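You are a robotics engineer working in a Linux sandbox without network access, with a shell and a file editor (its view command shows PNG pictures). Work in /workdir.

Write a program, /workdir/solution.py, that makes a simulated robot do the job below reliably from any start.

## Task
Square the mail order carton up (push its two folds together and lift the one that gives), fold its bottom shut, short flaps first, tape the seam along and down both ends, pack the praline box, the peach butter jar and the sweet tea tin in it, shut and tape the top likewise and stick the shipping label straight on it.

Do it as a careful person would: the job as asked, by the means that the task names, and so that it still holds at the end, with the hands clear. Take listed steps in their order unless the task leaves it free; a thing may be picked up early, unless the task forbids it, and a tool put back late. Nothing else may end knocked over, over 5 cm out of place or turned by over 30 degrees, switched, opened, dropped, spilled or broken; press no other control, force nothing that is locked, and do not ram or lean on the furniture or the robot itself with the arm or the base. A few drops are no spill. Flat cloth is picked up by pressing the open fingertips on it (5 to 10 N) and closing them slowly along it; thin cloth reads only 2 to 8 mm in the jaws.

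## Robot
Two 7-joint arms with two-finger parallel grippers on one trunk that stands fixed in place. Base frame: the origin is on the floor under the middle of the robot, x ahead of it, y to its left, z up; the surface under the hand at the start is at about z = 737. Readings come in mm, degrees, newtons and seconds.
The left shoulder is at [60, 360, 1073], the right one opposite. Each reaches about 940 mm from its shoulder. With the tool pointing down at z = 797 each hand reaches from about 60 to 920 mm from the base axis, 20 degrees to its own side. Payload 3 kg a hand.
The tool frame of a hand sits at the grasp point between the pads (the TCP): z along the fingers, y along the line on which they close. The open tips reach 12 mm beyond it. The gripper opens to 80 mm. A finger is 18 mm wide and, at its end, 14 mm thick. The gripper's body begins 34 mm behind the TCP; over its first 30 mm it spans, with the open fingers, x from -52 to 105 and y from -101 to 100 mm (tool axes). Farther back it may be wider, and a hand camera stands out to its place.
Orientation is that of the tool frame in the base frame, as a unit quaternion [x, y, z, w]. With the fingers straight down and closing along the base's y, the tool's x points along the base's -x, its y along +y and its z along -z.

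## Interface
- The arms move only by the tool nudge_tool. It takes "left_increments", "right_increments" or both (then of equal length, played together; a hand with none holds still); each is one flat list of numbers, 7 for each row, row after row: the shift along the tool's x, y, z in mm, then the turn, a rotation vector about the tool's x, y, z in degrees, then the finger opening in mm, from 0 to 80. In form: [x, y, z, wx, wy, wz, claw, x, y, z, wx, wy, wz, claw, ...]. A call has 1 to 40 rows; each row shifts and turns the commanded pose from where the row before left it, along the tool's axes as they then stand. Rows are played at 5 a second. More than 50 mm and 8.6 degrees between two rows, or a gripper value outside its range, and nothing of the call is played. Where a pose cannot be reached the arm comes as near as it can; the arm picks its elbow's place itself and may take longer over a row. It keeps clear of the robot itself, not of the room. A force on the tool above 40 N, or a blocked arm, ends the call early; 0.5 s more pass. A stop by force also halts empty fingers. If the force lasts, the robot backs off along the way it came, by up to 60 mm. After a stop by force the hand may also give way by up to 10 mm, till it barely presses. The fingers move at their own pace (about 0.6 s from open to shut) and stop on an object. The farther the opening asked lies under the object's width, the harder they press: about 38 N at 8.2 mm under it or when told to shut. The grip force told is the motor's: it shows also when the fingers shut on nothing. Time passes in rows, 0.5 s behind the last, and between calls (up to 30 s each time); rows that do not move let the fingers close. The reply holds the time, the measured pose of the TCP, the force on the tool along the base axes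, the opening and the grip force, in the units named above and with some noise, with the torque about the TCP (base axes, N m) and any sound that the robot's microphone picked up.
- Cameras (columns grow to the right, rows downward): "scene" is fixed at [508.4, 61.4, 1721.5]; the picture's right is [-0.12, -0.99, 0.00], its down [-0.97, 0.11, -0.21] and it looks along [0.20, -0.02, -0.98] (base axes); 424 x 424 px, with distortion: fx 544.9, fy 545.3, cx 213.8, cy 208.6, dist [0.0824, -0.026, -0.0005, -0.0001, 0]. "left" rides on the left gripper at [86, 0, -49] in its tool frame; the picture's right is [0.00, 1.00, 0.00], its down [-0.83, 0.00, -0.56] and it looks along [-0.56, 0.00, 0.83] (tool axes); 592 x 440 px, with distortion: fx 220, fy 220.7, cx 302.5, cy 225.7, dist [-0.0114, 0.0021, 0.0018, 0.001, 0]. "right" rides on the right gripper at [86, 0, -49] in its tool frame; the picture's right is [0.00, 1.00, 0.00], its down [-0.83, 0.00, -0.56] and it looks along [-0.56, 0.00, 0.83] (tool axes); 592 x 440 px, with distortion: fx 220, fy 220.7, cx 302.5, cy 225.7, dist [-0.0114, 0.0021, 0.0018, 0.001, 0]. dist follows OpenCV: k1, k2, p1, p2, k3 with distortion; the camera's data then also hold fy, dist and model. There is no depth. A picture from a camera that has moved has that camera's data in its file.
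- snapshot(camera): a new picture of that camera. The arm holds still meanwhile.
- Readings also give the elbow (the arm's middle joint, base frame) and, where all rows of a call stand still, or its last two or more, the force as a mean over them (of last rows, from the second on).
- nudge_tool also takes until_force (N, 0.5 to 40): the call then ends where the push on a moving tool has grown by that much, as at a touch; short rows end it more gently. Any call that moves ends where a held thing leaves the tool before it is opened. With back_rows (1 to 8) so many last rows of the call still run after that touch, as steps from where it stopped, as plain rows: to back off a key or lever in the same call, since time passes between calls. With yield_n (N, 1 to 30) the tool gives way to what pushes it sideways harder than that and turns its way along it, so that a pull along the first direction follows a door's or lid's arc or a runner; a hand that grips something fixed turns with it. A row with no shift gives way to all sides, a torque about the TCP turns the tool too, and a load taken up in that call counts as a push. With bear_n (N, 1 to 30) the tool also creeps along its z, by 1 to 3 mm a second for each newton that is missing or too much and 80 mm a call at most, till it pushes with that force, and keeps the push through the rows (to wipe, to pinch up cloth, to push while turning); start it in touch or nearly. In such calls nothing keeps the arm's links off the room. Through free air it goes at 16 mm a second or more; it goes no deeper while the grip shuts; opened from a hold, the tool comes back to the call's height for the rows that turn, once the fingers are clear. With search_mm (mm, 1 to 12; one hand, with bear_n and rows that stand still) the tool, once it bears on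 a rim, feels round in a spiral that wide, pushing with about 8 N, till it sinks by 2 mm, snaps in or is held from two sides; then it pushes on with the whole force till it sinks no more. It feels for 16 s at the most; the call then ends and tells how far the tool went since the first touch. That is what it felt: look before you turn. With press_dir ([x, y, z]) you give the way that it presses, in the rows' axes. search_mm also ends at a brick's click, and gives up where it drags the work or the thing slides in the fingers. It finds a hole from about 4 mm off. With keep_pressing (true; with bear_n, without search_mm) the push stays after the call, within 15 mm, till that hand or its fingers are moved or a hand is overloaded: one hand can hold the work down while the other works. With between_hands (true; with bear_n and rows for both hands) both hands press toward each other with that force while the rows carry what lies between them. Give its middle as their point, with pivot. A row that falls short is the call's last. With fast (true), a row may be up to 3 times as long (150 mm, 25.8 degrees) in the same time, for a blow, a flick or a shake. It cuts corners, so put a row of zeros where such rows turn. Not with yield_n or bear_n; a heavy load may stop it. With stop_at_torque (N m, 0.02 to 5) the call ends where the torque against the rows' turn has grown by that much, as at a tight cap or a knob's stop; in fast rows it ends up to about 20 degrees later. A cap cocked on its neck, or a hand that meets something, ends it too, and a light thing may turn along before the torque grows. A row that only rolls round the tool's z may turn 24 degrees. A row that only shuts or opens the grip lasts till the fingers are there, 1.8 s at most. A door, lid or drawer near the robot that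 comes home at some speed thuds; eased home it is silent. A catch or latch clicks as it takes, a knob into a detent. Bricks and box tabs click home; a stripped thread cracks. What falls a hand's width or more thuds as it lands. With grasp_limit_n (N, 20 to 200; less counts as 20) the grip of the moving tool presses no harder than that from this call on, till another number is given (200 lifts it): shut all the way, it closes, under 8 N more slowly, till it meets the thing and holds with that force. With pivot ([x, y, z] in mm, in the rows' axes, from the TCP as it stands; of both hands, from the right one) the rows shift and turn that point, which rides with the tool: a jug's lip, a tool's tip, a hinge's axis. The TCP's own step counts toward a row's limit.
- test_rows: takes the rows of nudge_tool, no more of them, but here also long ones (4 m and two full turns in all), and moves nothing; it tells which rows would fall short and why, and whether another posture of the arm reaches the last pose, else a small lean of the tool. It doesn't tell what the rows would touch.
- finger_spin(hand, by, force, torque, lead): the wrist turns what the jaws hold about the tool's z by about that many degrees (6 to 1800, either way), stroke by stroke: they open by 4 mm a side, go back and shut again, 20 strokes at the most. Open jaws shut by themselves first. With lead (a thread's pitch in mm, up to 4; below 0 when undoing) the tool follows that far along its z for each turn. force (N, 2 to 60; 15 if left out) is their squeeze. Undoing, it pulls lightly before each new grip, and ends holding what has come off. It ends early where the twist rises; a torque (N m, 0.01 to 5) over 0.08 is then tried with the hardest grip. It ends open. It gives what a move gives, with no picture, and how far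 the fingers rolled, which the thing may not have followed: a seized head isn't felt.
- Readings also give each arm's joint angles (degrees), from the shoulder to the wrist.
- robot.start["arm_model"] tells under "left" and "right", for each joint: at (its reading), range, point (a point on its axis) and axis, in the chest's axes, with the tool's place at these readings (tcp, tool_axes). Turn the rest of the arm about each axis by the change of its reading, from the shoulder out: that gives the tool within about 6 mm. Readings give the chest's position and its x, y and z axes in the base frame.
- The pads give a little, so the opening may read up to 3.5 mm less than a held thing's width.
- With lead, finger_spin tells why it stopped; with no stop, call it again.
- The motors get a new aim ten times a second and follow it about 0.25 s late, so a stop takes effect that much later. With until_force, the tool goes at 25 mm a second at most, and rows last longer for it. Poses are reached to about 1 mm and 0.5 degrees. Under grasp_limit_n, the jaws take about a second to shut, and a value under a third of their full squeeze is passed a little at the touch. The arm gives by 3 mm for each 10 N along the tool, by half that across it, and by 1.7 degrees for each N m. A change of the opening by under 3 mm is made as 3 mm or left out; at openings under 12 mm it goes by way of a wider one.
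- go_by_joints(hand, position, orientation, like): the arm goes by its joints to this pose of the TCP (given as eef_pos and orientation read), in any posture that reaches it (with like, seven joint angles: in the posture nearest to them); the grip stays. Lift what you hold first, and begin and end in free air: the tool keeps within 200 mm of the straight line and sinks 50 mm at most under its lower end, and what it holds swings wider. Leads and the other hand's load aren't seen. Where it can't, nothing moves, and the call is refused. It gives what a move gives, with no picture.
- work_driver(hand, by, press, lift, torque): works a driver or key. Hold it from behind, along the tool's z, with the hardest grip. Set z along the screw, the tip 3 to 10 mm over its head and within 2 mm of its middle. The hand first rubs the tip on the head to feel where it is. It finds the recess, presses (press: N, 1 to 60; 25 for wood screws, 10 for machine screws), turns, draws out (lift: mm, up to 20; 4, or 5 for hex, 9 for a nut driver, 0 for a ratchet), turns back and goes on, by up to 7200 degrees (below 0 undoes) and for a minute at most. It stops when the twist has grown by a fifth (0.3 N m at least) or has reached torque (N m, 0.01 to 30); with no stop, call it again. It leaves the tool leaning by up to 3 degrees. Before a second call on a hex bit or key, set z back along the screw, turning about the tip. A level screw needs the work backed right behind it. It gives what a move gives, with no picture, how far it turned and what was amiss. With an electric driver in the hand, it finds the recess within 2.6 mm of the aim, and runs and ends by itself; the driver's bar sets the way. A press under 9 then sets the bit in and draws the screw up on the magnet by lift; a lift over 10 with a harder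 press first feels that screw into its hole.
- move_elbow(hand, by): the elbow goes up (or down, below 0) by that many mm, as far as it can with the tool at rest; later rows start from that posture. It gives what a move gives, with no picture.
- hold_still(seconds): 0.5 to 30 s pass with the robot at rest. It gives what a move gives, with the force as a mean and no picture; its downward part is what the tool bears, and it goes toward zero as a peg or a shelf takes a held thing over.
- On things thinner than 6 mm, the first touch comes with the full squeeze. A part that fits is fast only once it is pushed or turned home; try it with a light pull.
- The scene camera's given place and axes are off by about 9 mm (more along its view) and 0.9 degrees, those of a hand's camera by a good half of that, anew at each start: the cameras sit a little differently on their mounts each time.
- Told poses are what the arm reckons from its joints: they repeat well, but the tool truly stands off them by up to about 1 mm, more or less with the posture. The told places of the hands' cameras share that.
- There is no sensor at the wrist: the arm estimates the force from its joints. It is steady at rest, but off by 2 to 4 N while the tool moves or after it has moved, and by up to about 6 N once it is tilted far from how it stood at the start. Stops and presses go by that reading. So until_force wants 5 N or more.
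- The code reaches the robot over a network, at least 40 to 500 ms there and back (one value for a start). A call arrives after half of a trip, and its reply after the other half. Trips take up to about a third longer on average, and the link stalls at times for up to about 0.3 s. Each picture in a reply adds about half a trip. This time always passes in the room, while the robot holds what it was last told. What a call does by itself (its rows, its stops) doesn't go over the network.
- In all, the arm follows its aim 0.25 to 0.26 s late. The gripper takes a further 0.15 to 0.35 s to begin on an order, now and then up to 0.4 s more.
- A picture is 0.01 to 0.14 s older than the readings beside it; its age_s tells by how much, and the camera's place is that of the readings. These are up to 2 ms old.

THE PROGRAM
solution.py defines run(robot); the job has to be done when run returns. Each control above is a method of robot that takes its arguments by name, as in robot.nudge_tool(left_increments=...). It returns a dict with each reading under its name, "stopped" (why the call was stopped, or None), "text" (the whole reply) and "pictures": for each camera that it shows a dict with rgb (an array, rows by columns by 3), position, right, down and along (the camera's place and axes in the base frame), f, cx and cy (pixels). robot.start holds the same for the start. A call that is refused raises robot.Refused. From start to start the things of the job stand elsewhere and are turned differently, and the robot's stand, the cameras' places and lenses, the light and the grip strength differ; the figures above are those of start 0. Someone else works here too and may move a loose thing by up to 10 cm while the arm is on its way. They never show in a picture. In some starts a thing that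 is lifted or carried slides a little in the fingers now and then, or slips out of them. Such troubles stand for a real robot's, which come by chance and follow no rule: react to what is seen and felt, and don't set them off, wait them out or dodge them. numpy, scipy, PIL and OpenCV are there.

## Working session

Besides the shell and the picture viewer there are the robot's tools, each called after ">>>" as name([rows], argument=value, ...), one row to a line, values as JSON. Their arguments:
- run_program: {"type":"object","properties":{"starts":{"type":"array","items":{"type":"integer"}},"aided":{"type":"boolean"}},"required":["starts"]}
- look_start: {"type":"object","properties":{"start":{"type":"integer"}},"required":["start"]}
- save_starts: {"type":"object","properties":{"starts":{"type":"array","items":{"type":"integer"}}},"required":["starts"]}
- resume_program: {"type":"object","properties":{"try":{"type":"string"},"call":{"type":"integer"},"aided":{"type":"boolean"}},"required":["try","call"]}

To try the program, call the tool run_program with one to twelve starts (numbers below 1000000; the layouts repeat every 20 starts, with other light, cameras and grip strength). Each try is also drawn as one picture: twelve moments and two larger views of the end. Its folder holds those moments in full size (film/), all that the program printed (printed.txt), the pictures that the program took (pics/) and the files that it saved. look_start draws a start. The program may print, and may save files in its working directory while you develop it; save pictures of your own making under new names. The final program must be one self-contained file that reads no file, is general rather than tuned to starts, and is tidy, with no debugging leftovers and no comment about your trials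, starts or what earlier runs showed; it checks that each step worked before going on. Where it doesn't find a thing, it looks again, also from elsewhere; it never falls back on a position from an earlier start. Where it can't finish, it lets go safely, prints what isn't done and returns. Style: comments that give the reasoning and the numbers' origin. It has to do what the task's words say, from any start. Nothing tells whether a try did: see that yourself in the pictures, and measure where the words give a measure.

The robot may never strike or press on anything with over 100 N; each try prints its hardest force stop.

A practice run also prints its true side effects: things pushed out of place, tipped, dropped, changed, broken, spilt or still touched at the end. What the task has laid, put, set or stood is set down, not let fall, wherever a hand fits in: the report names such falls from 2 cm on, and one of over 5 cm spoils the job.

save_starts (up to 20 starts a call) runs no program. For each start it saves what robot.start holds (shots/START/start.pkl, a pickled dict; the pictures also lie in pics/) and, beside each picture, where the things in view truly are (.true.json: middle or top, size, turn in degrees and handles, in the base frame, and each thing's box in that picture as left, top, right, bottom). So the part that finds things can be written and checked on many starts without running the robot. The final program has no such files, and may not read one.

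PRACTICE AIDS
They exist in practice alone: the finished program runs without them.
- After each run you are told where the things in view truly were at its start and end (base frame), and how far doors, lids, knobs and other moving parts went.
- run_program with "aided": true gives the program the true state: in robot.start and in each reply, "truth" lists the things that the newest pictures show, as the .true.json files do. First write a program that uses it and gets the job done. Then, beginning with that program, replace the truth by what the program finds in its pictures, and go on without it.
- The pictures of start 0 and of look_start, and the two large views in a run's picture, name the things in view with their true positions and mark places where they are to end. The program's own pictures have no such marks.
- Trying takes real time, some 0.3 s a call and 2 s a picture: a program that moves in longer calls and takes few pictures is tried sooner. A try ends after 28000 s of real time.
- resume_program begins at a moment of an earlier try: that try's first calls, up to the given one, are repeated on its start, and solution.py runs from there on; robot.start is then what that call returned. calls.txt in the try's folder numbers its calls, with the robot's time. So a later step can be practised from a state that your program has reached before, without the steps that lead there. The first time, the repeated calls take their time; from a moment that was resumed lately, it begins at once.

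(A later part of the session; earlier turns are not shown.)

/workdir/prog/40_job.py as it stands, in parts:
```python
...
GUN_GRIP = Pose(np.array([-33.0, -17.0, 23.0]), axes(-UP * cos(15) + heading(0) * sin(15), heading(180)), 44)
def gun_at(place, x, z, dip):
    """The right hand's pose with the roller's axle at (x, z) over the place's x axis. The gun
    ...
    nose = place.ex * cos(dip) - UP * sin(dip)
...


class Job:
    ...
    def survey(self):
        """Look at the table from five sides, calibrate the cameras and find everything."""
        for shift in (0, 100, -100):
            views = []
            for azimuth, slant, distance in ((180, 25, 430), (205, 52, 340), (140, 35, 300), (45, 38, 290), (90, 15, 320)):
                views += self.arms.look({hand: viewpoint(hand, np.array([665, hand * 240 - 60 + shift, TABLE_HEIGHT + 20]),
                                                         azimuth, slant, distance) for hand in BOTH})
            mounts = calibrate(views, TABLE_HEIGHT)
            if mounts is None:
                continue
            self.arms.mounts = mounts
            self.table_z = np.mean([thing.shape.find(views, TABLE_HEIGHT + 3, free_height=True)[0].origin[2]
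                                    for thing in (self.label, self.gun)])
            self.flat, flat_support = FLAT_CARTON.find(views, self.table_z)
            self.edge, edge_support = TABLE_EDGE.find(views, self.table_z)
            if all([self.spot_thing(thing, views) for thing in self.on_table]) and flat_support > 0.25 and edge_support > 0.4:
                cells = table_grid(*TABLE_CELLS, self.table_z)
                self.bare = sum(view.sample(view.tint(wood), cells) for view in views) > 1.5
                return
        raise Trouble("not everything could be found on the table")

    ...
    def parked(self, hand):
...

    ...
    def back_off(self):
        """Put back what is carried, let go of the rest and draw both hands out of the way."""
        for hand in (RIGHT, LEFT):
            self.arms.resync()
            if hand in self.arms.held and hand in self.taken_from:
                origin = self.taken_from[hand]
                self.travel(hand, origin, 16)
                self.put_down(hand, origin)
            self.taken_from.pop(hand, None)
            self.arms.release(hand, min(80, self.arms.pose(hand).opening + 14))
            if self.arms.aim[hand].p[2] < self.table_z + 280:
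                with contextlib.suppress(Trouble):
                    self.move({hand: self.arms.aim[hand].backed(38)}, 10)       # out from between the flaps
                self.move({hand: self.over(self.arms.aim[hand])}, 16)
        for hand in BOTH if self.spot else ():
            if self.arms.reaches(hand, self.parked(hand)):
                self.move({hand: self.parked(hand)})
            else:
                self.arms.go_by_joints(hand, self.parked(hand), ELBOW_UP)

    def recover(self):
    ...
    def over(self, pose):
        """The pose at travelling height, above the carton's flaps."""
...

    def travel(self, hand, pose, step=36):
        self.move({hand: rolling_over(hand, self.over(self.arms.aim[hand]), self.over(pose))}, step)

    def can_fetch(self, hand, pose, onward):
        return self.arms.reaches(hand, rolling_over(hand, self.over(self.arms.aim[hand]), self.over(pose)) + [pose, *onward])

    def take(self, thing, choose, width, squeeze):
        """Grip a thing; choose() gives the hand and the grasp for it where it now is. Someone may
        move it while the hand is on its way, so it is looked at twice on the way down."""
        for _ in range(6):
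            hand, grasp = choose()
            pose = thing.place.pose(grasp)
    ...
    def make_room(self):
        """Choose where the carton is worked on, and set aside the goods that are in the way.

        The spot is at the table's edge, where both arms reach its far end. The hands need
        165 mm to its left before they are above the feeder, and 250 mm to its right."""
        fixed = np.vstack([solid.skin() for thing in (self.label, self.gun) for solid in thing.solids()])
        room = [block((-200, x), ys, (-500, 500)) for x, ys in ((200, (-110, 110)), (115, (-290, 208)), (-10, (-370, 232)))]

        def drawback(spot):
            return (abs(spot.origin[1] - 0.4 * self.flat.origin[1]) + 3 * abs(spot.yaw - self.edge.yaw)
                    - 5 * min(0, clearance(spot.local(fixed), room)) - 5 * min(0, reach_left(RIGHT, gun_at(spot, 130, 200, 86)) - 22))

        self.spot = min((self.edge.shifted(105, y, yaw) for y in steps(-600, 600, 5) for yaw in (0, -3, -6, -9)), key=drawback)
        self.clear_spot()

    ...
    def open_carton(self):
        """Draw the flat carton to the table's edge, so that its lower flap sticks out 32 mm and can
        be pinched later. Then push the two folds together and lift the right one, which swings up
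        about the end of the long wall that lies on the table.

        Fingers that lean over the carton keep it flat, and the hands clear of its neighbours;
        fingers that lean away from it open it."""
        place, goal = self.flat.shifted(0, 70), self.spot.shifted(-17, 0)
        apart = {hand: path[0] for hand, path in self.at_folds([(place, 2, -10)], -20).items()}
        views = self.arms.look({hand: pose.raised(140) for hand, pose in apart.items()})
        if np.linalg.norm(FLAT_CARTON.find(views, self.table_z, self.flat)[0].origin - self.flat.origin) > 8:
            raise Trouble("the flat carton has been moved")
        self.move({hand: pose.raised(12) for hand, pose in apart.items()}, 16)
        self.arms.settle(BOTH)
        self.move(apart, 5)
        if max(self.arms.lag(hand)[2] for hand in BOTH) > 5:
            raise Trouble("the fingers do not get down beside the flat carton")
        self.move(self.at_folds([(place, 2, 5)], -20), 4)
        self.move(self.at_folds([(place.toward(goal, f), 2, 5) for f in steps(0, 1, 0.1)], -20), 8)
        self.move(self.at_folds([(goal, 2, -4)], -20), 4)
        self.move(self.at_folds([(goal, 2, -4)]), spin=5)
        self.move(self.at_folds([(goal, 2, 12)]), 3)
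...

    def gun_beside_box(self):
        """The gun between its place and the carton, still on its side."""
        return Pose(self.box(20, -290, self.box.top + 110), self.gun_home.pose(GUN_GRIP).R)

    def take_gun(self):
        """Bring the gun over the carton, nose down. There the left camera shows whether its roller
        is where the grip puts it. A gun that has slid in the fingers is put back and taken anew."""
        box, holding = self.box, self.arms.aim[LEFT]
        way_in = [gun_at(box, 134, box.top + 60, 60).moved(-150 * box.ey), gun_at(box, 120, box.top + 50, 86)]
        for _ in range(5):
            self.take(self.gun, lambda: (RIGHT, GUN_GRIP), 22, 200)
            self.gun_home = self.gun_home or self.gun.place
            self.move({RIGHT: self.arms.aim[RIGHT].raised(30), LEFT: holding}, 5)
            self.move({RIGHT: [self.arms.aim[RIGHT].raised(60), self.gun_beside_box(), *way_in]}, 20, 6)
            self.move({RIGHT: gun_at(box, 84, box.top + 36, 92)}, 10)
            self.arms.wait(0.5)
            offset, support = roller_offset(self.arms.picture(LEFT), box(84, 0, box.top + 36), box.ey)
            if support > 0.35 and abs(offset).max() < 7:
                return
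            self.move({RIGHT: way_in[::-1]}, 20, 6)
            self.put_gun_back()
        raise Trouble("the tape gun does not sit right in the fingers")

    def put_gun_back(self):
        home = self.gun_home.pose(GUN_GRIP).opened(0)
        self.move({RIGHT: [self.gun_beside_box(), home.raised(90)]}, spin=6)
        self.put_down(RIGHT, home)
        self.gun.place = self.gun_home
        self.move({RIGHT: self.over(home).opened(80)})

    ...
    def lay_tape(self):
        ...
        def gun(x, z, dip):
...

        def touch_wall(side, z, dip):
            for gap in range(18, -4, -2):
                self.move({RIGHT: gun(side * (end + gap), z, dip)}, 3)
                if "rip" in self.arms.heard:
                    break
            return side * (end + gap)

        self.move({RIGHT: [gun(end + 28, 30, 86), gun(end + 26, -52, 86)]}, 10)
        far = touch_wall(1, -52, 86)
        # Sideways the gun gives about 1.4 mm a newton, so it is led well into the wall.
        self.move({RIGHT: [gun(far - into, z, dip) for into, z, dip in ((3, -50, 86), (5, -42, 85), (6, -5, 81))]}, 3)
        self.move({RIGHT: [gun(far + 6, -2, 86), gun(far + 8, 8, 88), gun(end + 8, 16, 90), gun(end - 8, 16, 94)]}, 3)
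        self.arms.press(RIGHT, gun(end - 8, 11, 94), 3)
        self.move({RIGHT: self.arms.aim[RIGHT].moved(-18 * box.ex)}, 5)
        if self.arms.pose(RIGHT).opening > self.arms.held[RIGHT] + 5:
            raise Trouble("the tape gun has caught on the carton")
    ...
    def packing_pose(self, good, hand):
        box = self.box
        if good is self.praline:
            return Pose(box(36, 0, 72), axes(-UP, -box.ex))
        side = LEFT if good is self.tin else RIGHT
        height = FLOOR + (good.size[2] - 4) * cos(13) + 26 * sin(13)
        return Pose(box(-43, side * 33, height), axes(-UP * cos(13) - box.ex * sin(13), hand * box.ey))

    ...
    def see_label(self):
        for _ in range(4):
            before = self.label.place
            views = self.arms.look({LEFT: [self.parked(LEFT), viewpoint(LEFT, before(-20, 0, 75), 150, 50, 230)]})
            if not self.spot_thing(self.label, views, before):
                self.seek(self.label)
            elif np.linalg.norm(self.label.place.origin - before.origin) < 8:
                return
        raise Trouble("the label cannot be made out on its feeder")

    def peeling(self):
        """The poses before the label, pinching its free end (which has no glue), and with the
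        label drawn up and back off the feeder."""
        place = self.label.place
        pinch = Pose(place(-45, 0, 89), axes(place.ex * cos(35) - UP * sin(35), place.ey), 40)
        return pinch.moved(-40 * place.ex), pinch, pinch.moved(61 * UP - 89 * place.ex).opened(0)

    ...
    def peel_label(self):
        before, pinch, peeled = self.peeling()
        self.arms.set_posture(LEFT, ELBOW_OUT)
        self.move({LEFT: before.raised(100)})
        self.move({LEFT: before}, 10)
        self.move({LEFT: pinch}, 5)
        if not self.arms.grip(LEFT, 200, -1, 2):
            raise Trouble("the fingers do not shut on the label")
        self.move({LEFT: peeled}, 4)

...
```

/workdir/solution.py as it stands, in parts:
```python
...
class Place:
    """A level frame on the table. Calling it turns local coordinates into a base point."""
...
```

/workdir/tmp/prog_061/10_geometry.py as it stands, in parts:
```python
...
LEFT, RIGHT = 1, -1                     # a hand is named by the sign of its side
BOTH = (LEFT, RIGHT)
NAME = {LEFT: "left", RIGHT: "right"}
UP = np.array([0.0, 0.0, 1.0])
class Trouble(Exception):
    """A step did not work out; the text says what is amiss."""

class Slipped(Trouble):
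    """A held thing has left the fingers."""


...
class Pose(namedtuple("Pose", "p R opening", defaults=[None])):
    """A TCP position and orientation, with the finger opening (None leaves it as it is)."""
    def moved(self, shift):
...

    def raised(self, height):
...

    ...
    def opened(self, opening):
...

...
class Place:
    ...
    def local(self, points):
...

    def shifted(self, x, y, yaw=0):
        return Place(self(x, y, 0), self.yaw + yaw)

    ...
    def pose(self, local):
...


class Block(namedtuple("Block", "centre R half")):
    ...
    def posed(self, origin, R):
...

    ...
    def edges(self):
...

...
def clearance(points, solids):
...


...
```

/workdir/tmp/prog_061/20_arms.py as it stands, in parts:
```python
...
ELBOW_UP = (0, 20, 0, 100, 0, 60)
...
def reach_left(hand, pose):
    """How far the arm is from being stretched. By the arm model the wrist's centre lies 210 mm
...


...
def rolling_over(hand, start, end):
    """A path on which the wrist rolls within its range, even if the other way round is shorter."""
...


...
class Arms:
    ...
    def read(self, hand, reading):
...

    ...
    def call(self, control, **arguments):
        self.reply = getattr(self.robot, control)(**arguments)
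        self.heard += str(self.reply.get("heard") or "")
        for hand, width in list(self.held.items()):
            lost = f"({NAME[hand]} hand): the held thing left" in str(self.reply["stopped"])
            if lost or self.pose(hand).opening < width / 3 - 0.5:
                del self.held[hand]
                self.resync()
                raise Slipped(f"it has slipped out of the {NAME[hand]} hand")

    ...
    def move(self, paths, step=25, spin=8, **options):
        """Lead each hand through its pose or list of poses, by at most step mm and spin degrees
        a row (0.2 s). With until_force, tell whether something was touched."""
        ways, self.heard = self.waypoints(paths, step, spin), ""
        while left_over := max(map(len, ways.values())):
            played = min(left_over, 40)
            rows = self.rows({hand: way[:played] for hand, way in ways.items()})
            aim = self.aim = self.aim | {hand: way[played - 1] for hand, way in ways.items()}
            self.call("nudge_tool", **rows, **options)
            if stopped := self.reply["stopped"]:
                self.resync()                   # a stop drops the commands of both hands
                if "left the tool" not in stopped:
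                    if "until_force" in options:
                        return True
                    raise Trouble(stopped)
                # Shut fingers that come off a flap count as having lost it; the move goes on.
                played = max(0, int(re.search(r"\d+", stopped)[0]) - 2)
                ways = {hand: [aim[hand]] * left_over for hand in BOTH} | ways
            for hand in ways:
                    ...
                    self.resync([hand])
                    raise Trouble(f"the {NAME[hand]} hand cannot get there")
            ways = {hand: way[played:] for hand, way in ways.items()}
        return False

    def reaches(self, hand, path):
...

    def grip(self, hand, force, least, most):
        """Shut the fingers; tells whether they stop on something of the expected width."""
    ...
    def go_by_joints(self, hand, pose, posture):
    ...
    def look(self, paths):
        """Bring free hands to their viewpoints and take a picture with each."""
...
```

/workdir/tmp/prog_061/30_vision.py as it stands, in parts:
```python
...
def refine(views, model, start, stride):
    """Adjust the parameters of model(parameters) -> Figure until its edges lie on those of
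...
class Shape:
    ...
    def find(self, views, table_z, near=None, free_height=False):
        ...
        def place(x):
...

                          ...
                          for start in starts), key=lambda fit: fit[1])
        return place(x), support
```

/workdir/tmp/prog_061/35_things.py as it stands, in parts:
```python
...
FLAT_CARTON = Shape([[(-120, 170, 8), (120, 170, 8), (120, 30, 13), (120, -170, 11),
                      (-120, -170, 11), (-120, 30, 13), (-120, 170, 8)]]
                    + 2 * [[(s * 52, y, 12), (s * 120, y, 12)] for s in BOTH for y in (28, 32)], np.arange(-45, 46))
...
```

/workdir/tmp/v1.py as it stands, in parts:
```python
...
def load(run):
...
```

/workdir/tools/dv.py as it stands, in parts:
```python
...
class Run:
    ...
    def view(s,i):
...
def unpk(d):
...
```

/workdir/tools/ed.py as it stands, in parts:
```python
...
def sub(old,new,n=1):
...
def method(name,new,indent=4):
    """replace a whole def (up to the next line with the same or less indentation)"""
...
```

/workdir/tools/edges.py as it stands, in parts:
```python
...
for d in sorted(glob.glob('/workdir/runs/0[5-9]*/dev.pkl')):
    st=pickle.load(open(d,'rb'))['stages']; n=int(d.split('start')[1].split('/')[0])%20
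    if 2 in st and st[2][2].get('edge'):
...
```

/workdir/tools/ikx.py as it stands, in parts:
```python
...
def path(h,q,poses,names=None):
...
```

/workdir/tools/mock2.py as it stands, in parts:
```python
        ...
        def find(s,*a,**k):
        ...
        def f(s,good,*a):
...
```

```bash
cd /workdir; export OMP_NUM_THREADS=1; sed -i "s/^    st=pickle.load(open(d,'rb'))\['stages'\]; n=/    if not __import__('os').path.getsize(d): continue\n    st=pickle.load(open(d,'rb'))['stages']; n=/" tools/edges.py; python tools/edges.py; cat > tmp/e8.py <<'EOF'
import sys; sys.path.insert(0,'tools')
from ed import *
method('travel','''
    def travel(self, hand, pose, step=36):
        """Bring a hand over a pose; if its wrist would lock on the way, by the joints and higher up."""
        way = rolling_over(hand, self.over(self.arms.aim[hand]), self.over(pose))
        if not self.arms.reaches(hand, way):
            with contextlib.suppress(Unreachable):
                self.move({hand: way[0].raised(100)}, step)
            self.arms.go_by_joints(hand, way[-1].raised(100), ELBOW_UP)
            way = way[-1]
        self.move({hand: way}, step, 6 if hand in self.arms.held else 8)
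''')
sub('''        for hand in BOTH if self.spot else ():
            if self.arms.reaches(hand, self.parked(hand)):
                self.move({hand: self.parked(hand)})
            else:
                self.arms.go_by_joints(hand, self.parked(hand), ELBOW_UP)
''','''        for hand in BOTH if self.spot else ():
            self.travel(hand, self.parked(hand), 25)
''')
sub('''class Slipped(Trouble):
    """A held thing has left the fingers."""''','''class Unreachable(Trouble):
    """A hand fell short of its pose."""''')
sub('raise Slipped(','raise Trouble(')
sub('raise Trouble(f"the {NAME[hand]} hand cannot get there")','raise Unreachable(f"the {NAME[hand]} hand cannot get there")')
sub("with contextlib.suppress(Trouble):","with contextlib.suppress(Unreachable):")
sub('''        self.move({RIGHT: [self.gun_beside_box(), home.raised(90)]}, spin=6)
''','''        self.travel(RIGHT, home, 25)
''')
sub('''    def gun_beside_box(self):
        """The gun between its place and the carton, still on its side."""
        return Pose(self.box(20, -290, self.box.top + 110), self.gun_home.pose(GUN_GRIP).R)

''','')
sub('''            self.move({RIGHT: [self.arms.aim[RIGHT].raised(60), self.gun_beside_box(), *way_in]}, 20, 6)
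''','''            lifted = self.arms.aim[RIGHT].raised(60)
            self.move({RIGHT: [lifted, lifted._replace(p=box(20, -290, box.top + 110)), *way_in]}, 20, 6)
''')
sub('''            return (abs(spot.origin[1] - 0.4 * self.flat.origin[1]) + 3 * abs(spot.yaw - self.edge.yaw)
                    - 5 * min(0, clearance(spot.local(fixed), room)) - 5 * min(0, reach_left(RIGHT, gun_at(spot, 130, 200, 86)) - 22))
''','''            y = spot.origin[1]
            margins = (clearance(spot.local(fixed), room), reach_left(RIGHT, gun_at(spot, 130, 200, 86)) - 22, 2 * (spot.yaw + 6 - 0.07 * y))
            return abs(y - 0.4 * self.flat.origin[1]) + 3 * abs(spot.yaw - self.edge.yaw) - 5 * np.minimum(margins, 0).sum()
''')
sub('''        if np.linalg.norm(FLAT_CARTON.find(views, self.table_z, self.flat)[0].origin - self.flat.origin) > 8:
''','''        if not FLAT_CARTON.lies_at(views, self.flat):
''')
sub('''        return place(x), support
''','''        return place(x), support

    def lies_at(self, views, place):
        x, support = refine(views, lambda x: self.whole.posed(place(*x, 0), place.R), [0, 0], [2, 2])
        return support > 0.25 and np.linalg.norm(x) < 8
''')
sub('''        self.move({LEFT: pinch}, 5)
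        if not self.arms.grip(LEFT, 200''','''        # The closing fingers tilt the label's end up, so the hand rises with it.
        self.move({LEFT: [pinch.raised(-below).opened(12 + 4 * below) for below in range(7, -1, -1)]}, 5)
        if not self.arms.grip(LEFT, 200''')
sub("Pose(place(-45, 0, 89)","Pose(place(-44.5, 0, 92)")
sub("return pinch.moved(-40 * place.ex), pinch, pinch.moved(61 * UP","return pinch.moved(-40 * place.ex - 7 * UP), pinch, pinch.moved(58 * UP")
EOF
python tmp/e8.py; grep -n Slipped prog/*.py; python tools/build.py; MG=3 python tools/mock2.py | cut -c1-150; cat > tmp/t1.py <<'EOF'
import sys; sys.path.insert(0,'tools')
from dv import *
o=[]
for d in sorted(glob.glob('runs/059*')+glob.glob('runs/061*')):
    r=Run(d[5:]); f=next(f for f in r.fits if f['kind']=='shape' and f['stage']==2); P=unpk(f['args'][1]); V=[r.view(i) for i in f['views']]
    g=lambda P:refine(V,lambda x:FLAT_CARTON.whole.posed(P(*x,0),P.R),[0,0],[2,2])
    x,s=g(P); o.append((s,np.linalg.norm(x),max(g(P.shifted(a,b))[1] for a,b in((20,0),(0,20),(-50,0),(0,-50)))))
print(np.min(o,0).round(2).tolist(),np.max(o,0).round(2).tolist())
EOF
python tmp/t1.py
```

```text
L0 spot [662, -24] t813  | HIT turn_over:1665 left shipping label -1
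L1 spot [655, -51] t810  | 
L2 spot [666, -5] t816  | 
L3 spot [679, -4] t792  | 
L4 spot [627, -23] t815  | 
L5 spot [632, 9] t808  | 
L6 spot [624, -63] t814  | 
L7 spot [635, 35] t770  | 
L8 spot [632, -35] t797  | 
L9 spot [613, -46] t811  | HIT turn_over:1665 left shipping label -0
L10 spot [624, -62] t817  | 
L11 spot [631, -18] t792  | 
L12 spot [666, -70] t811  | 
L13 spot [676, 23] t794  | 
L14 spot [653, -52] t813  | 
L15 spot [691, -21] t797  | 
L16 spot [653, -76] t813  | 
L17 spot [648, -63] t786  | HIT turn_over:1664 left shipping label -0
L18 spot [674, -36] t816  | 
L19 spot [644, -29] t782  | 
[0.34, 0.24, 0.25] [0.48, 5.65, 0.46]Traceback (most recent call last):
  File "/workdir/tools/edges.py", line 5, in <module>
    st=pickle.load(open(d,'rb'))['stages']; n=int(d.split('start')[1].split('/')[0])%20
       ~~~~~~~~~~~^^^^^^^^^^^^^^
EOFError: Ran out of input
```

```bash
cd /workdir; export OMP_NUM_THREADS=1; python - <<'EOF'
s=open('tools/edges.py').read().replace("    st=pickle.load(open(d,'rb'))['stages']; n=","    try: st=pickle.load(open(d,'rb'))['stages']\n    except Exception: continue\n    n=")
open('tools/edges.py','w').write(s)
EOF
python tools/edges.py; cat > tmp/e9.py <<'EOF'
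import sys; sys.path.insert(0,'tools')
from ed import *
sub('''
    def lies_at(self, views, place):
        x, support = refine(views, lambda x: self.whole.posed(place(*x, 0), place.R), [0, 0], [2, 2])
        return support > 0.25 and np.linalg.norm(x) < 8
''','')
sub('''        views = self.arms.look({hand: pose.raised(140) for hand, pose in apart.items()})
        if not FLAT_CARTON.lies_at(views, self.flat):
            raise Trouble("the flat carton has been moved")
        self.move({hand: pose.raised(12) for hand, pose in apart.items()}, 16)
''','''        flat, above = self.flat, {hand: pose.raised(140) for hand, pose in apart.items()}
        if flat.distance(FLAT_CARTON.find(self.arms.look(above), self.table_z, flat)[0]) > 8:
            self.survey()               # two views can take the table's edge for the carton's
            if flat.distance(self.flat) > 8:
                raise Trouble("the flat carton has been moved")
            self.move(above)
        self.move({hand: pose.raised(12) for hand, pose in apart.items()}, 16)
''')
sub('''    def shifted(self, x, y, yaw=0):''','''    def distance(self, other):
        return np.linalg.norm(other.origin - self.origin)

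    def shifted(self, x, y, yaw=0):''')
sub("np.linalg.norm(self.label.place.origin - before.origin) < 8","before.distance(self.label.place) < 8")
EOF
python tmp/e9.py; python tools/build.py; MG=3 python tools/mock2.py | grep -v '| $' | cut -c1-170; n=$(grep -n 'STAGE 12' runs/061_start92/log.txt | cut -d: -f1); tail -n +$n runs/061_start92/log.txt | grep -E 'put_down|praline|take:.*w4' | head -12 | cut -c1-120
```

```text
{0: [663,-21,-4,-4],1: [655,-49,-4,-4],2: [666,-6,-3,-3],3: [679,-4,-6,3],4: [628,-20,5,5],5: [633,12,1,1],6: [623,-63,-5,-5],7: [636,33,-2,7],8: [633,-35,-4,-4],9: [614,-46,1,1],10: [634,-64,-6,-6],11: [658,-15,-6,-6],12: [662,-41,4,4],13: [669,30,-4,-4],14: [649,-52,-5,-5],15: [707,-25,-2,7],16: [696,-78,-6,-6],17: [626,-64,-5,-5],18: [629,-55,-11,-5],19: [659,-30,2,2]}
L0 spot [663, -20] t813  | HIT turn_over:1667 left shipping label -1
L9 spot [613, -46] t811  | HIT turn_over:1667 left shipping label -0
L15 spot [707, -29] t795  | SHORT lay_tape:1598 right 4mm 0d q[10,66,3,27,72,74,86]
  FIT praline [71] [711.8, 291.9, 734.7] -0.7 s0.75 err[0.2, 0.1] -0.3 tilt0 0.2s
  FIT praline [72] [713.0, 292.1, 734.7] -0.9 s0.55 err[-1.0, -0.1] -0.1 tilt0 0.2s
#357 take:1111 nu t679 l[0,-1,0]F[2,0,0]w49 r[0,0,0]F[0,0,-1]w80 w90 b[90 ? 90 90] t[1 -55 -66 -66] in[661,-33,742] y-17
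#359 put_down:1124 nu t690 l[-1,-1,3]F[1,-2,-2]w49 r[0,0,0]F[1,0,-1]w80 w90 b[90 90 90 90] t[1 -55 -66 -66] in[661,-33,7
#360 put_down:1125 nu t692 l[0,-1,5]F[-1,0,5]w49 r[0,0,0]F[1,0,-1]w80 w90 b[90 90 90 90] t[1 -55 -71 -72] in[661,-33,742
#361 put_down:1128 nu t694 l[0,-1,5]F[1,-1,2]w63 r[0,0,0]F[1,0,-1]w80 w90 b[90 90 90 90] t[1 -55 -71 -71] in[661,-33,742
#362 put_down:1130 nu t695 l[-1,0,2]F[0,-1,-1]w63 r[0,0,0]F[1,0,-1]w80 w90 b[90 90 90 90] t[1 -55 -66 -66] in[661,-33,74
  FIT praline [73] [697.2, -31.5, 741.7] 5.0 s0.60 err[-0.3, -0.5] 0.0 tilt0 0.2s
#379 take:1111 nu t719 l[0,0,0]F[1,-3,-1]w80 r[0,-1,0]F[0,1,1]w44 w? b[? ? ? ?] t[1 -55 -66 -66] in[661,-33,742] y-175 
#381 put_down:1124 nu t729 l[0,0,0]F[-1,-2,1]w80 r[-2,0,0]F[0,-1,-2]w44 w? b[90 90 90 90] t[1 -55 -66 -66] in[661,-33,74
#382 put_down:1125 nu t731 l[0,0,0]F[-1,-2,1]w80 r[-2,0,0]F[1,0,1]w44 w90 b[90 90 90 90] t[? -55 -76 -66] in[661,-33,742
#383 put_down:1128 nu t733 l[0,0,0]F[-1,-2,1]w80 r[-2,0,0]F[1,1,4]w58 w90 b[90 90 90 90] t[? -55 -76 -66] in[661,-33,742
```

```bash
cd /workdir; export OMP_NUM_THREADS=1; python - <<'EOF'
import pickle,glob,numpy as np
for d in sorted(glob.glob('runs/059_start95')+glob.glob('runs/05[5-7]_start?5')+glob.glob('runs/061_start96')+glob.glob('runs/060_start83')):
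    H=pickle.load(open(d+'/dev.pkl','rb'))['hist']; v=[(r['right_joint angles'][3],n) for n,w,_,r in H if 'lay_tape' in w and 'right_joint angles' in r]
    if v: print(d[5:],min(v))
G={}; exec(open('solution.py').read(),G); globals().update(G)
for y,yaw in((-25,-2),(-29,-2),(-29,-8),(-50,-2)):
    print(y,yaw,[round(reach_left(RIGHT,gun_at(Place([707,y,737],yaw),x,z,86))) for x,z in((130,200),(130,53),(122,53))])
EOF
```

```text
059_start95 (34.0, 175)
060_start83 (66.5, 505)
061_start96 (60.7, 209)
-25 -2 [1, 4, 12]
-29 -2 [2, 5, 12]
-29 -8 [23, 26, 33]
-50 -2 [5, 8, 16]
```

```bash
cd /workdir; export OMP_NUM_THREADS=1; cat > tmp/e10.py <<'EOF'
import sys; sys.path.insert(0,'tools')
from ed import *
sub("for yaw in (0, -3, -6, -9)), key","for yaw in range(0, -15, -2)), key")
sub("[gun(end + 28, 30, 86), gun(end + 26, -52, 86)]","[gun(end + 25, 30, 86), gun(end + 24, -52, 86)]")
sub("Pose(box(36, 0, 72)","Pose(box(36, 0, 68)")
EOF
python tmp/e10.py; python tools/build.py; MG=3 python tools/mock2.py 3 7 15 18 23 27 35 38 | cut -c1-170; python tools/rep.py 061 | cut -c1-200 | head -30; python tools/tapes.py 061
```

```text
L3 spot [678, -4] t792  | 
L7 spot [635, 37] t770  | 
L15 spot [707, -24] t793  | HIT turn_over:1667 left shipping label -0
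L18 spot [631, -34] t821  | 
L23 spot [680, -3] t792  | 
L27 spot [638, 17] t772  | 
L35 spot [701, -24] t793  | HIT turn_over:1667 left shipping label -0
L38 spot [629, -59] t823  | 
--- 87 DONE tape [0.85, 0.86] skew ['-2.0']
--- 89 DONE tape [0.81, 0.85] skew ['-2.3']
   496 make_way_to_label:1730 praline box moved [7,-109,0.0] tilt 0
   496 make_way_to_label:1730 peach butter jar moved [7,-111,0.0] tilt 0
   496 make_way_to_label:1730 sweet tea tin moved [5,-111,0.0] tilt 0
--- 92 DONE tape [0.79, 0.8] skew ['-1.5']
   44 take:1105 peach butter jar moved [71,3,0.0] tilt 0
   Trouble(the flat carton has been moved) [open_carton:1254]
   Trouble(stopped in row 1 (left hand): the force on the tool passed its limit at 40 N (the readings are from after the s [stick_label:1767, peel_label:1741, grip:308, ]
--- 96 DONE tape [0.87, 0.87] skew ['-1.4']
   479 make_way_to_label:1730 praline box moved [-20,-101,0.0] tilt 4
   479 make_way_to_label:1730 peach butter jar moved [-20,-101,0.0] tilt 0
   479 make_way_to_label:1730 sweet tea tin moved [-20,-101,0.0] tilt 0
--- 98 FAILED Trouble('the right hand cannot get there') ['back_ tape [] skew []
   Trouble(the right hand cannot get there) [tape:1530, put_gun_back:1558, ]
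   Trouble(the right hand cannot get there) [recover:1034, back_off:1018, travel:1092, ]
--- 101 DONE tape [0.87, 0.87] skew ['-1.4']
```

View /workdir/tmp/a.png

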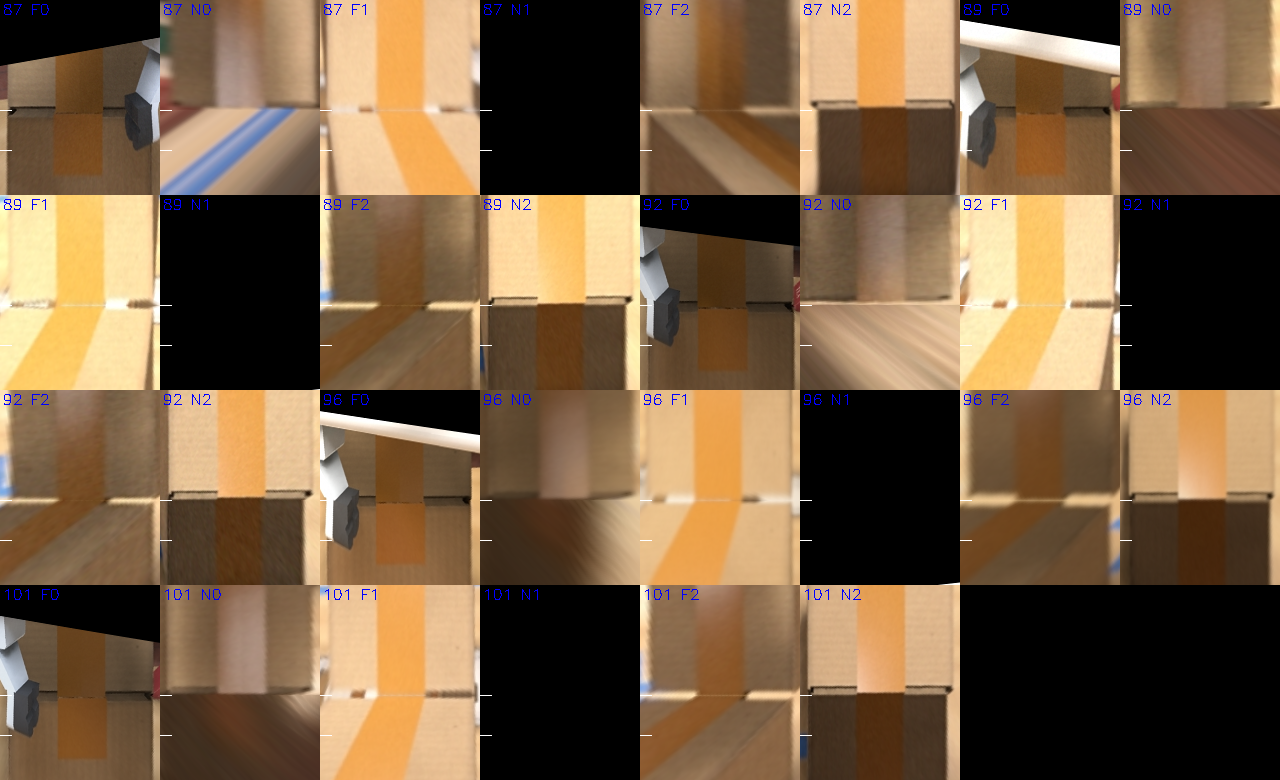

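```bash
cd /workdir; rm -rf tmp/prog_062; cp -r prog tmp/prog_062; python tools/build.py; cat tools/tapes.py
```

```text
"""tapes.py RUN... : crops of the check_tape views"""
import sys; sys.path.insert(0,'/workdir/tools')
from dv import *
ims=[]
for d in sorted(sum((glob.glob(f'/workdir/runs/{a}*') for a in sys.argv[1:]),[]),key=lambda d:int(d.split('start')[1])):
    R=Run(d.split('/')[-1]); W={n:w for n,w,*_ in R.hist}
    idx=[i for i,q in enumerate(R.shots) if W.get(q['call'],'').startswith('check_tape')]
    for k,i in enumerate(idx):
        box=unpk([f for f in R.fits if f['kind']=='Carton' and f['views'][-1]<i][-1]['got']); v=R.view(i); s=1-2*(k%2); e=HALF_LENGTH+SKIN
        a,y=np.meshgrid(np.arange(-110,85,1.),np.arange(-80,80,1.),indexing='ij')
        P=np.stack([s*(e+np.minimum(a,0)),s*y,box.top-np.maximum(a,0)],-1)@box.R.T+box.origin
        im=v.sample(v.rgb,P).copy(); im[[110,150],:12]=255; cv2.putText(im,d.split('start')[1]+' '+'FN'[k%2]+str(k//2),(2,14),0,.5,(0,0,255),1); ims.append(im)
save(ims,8 if len(ims)<33 else 12)
```

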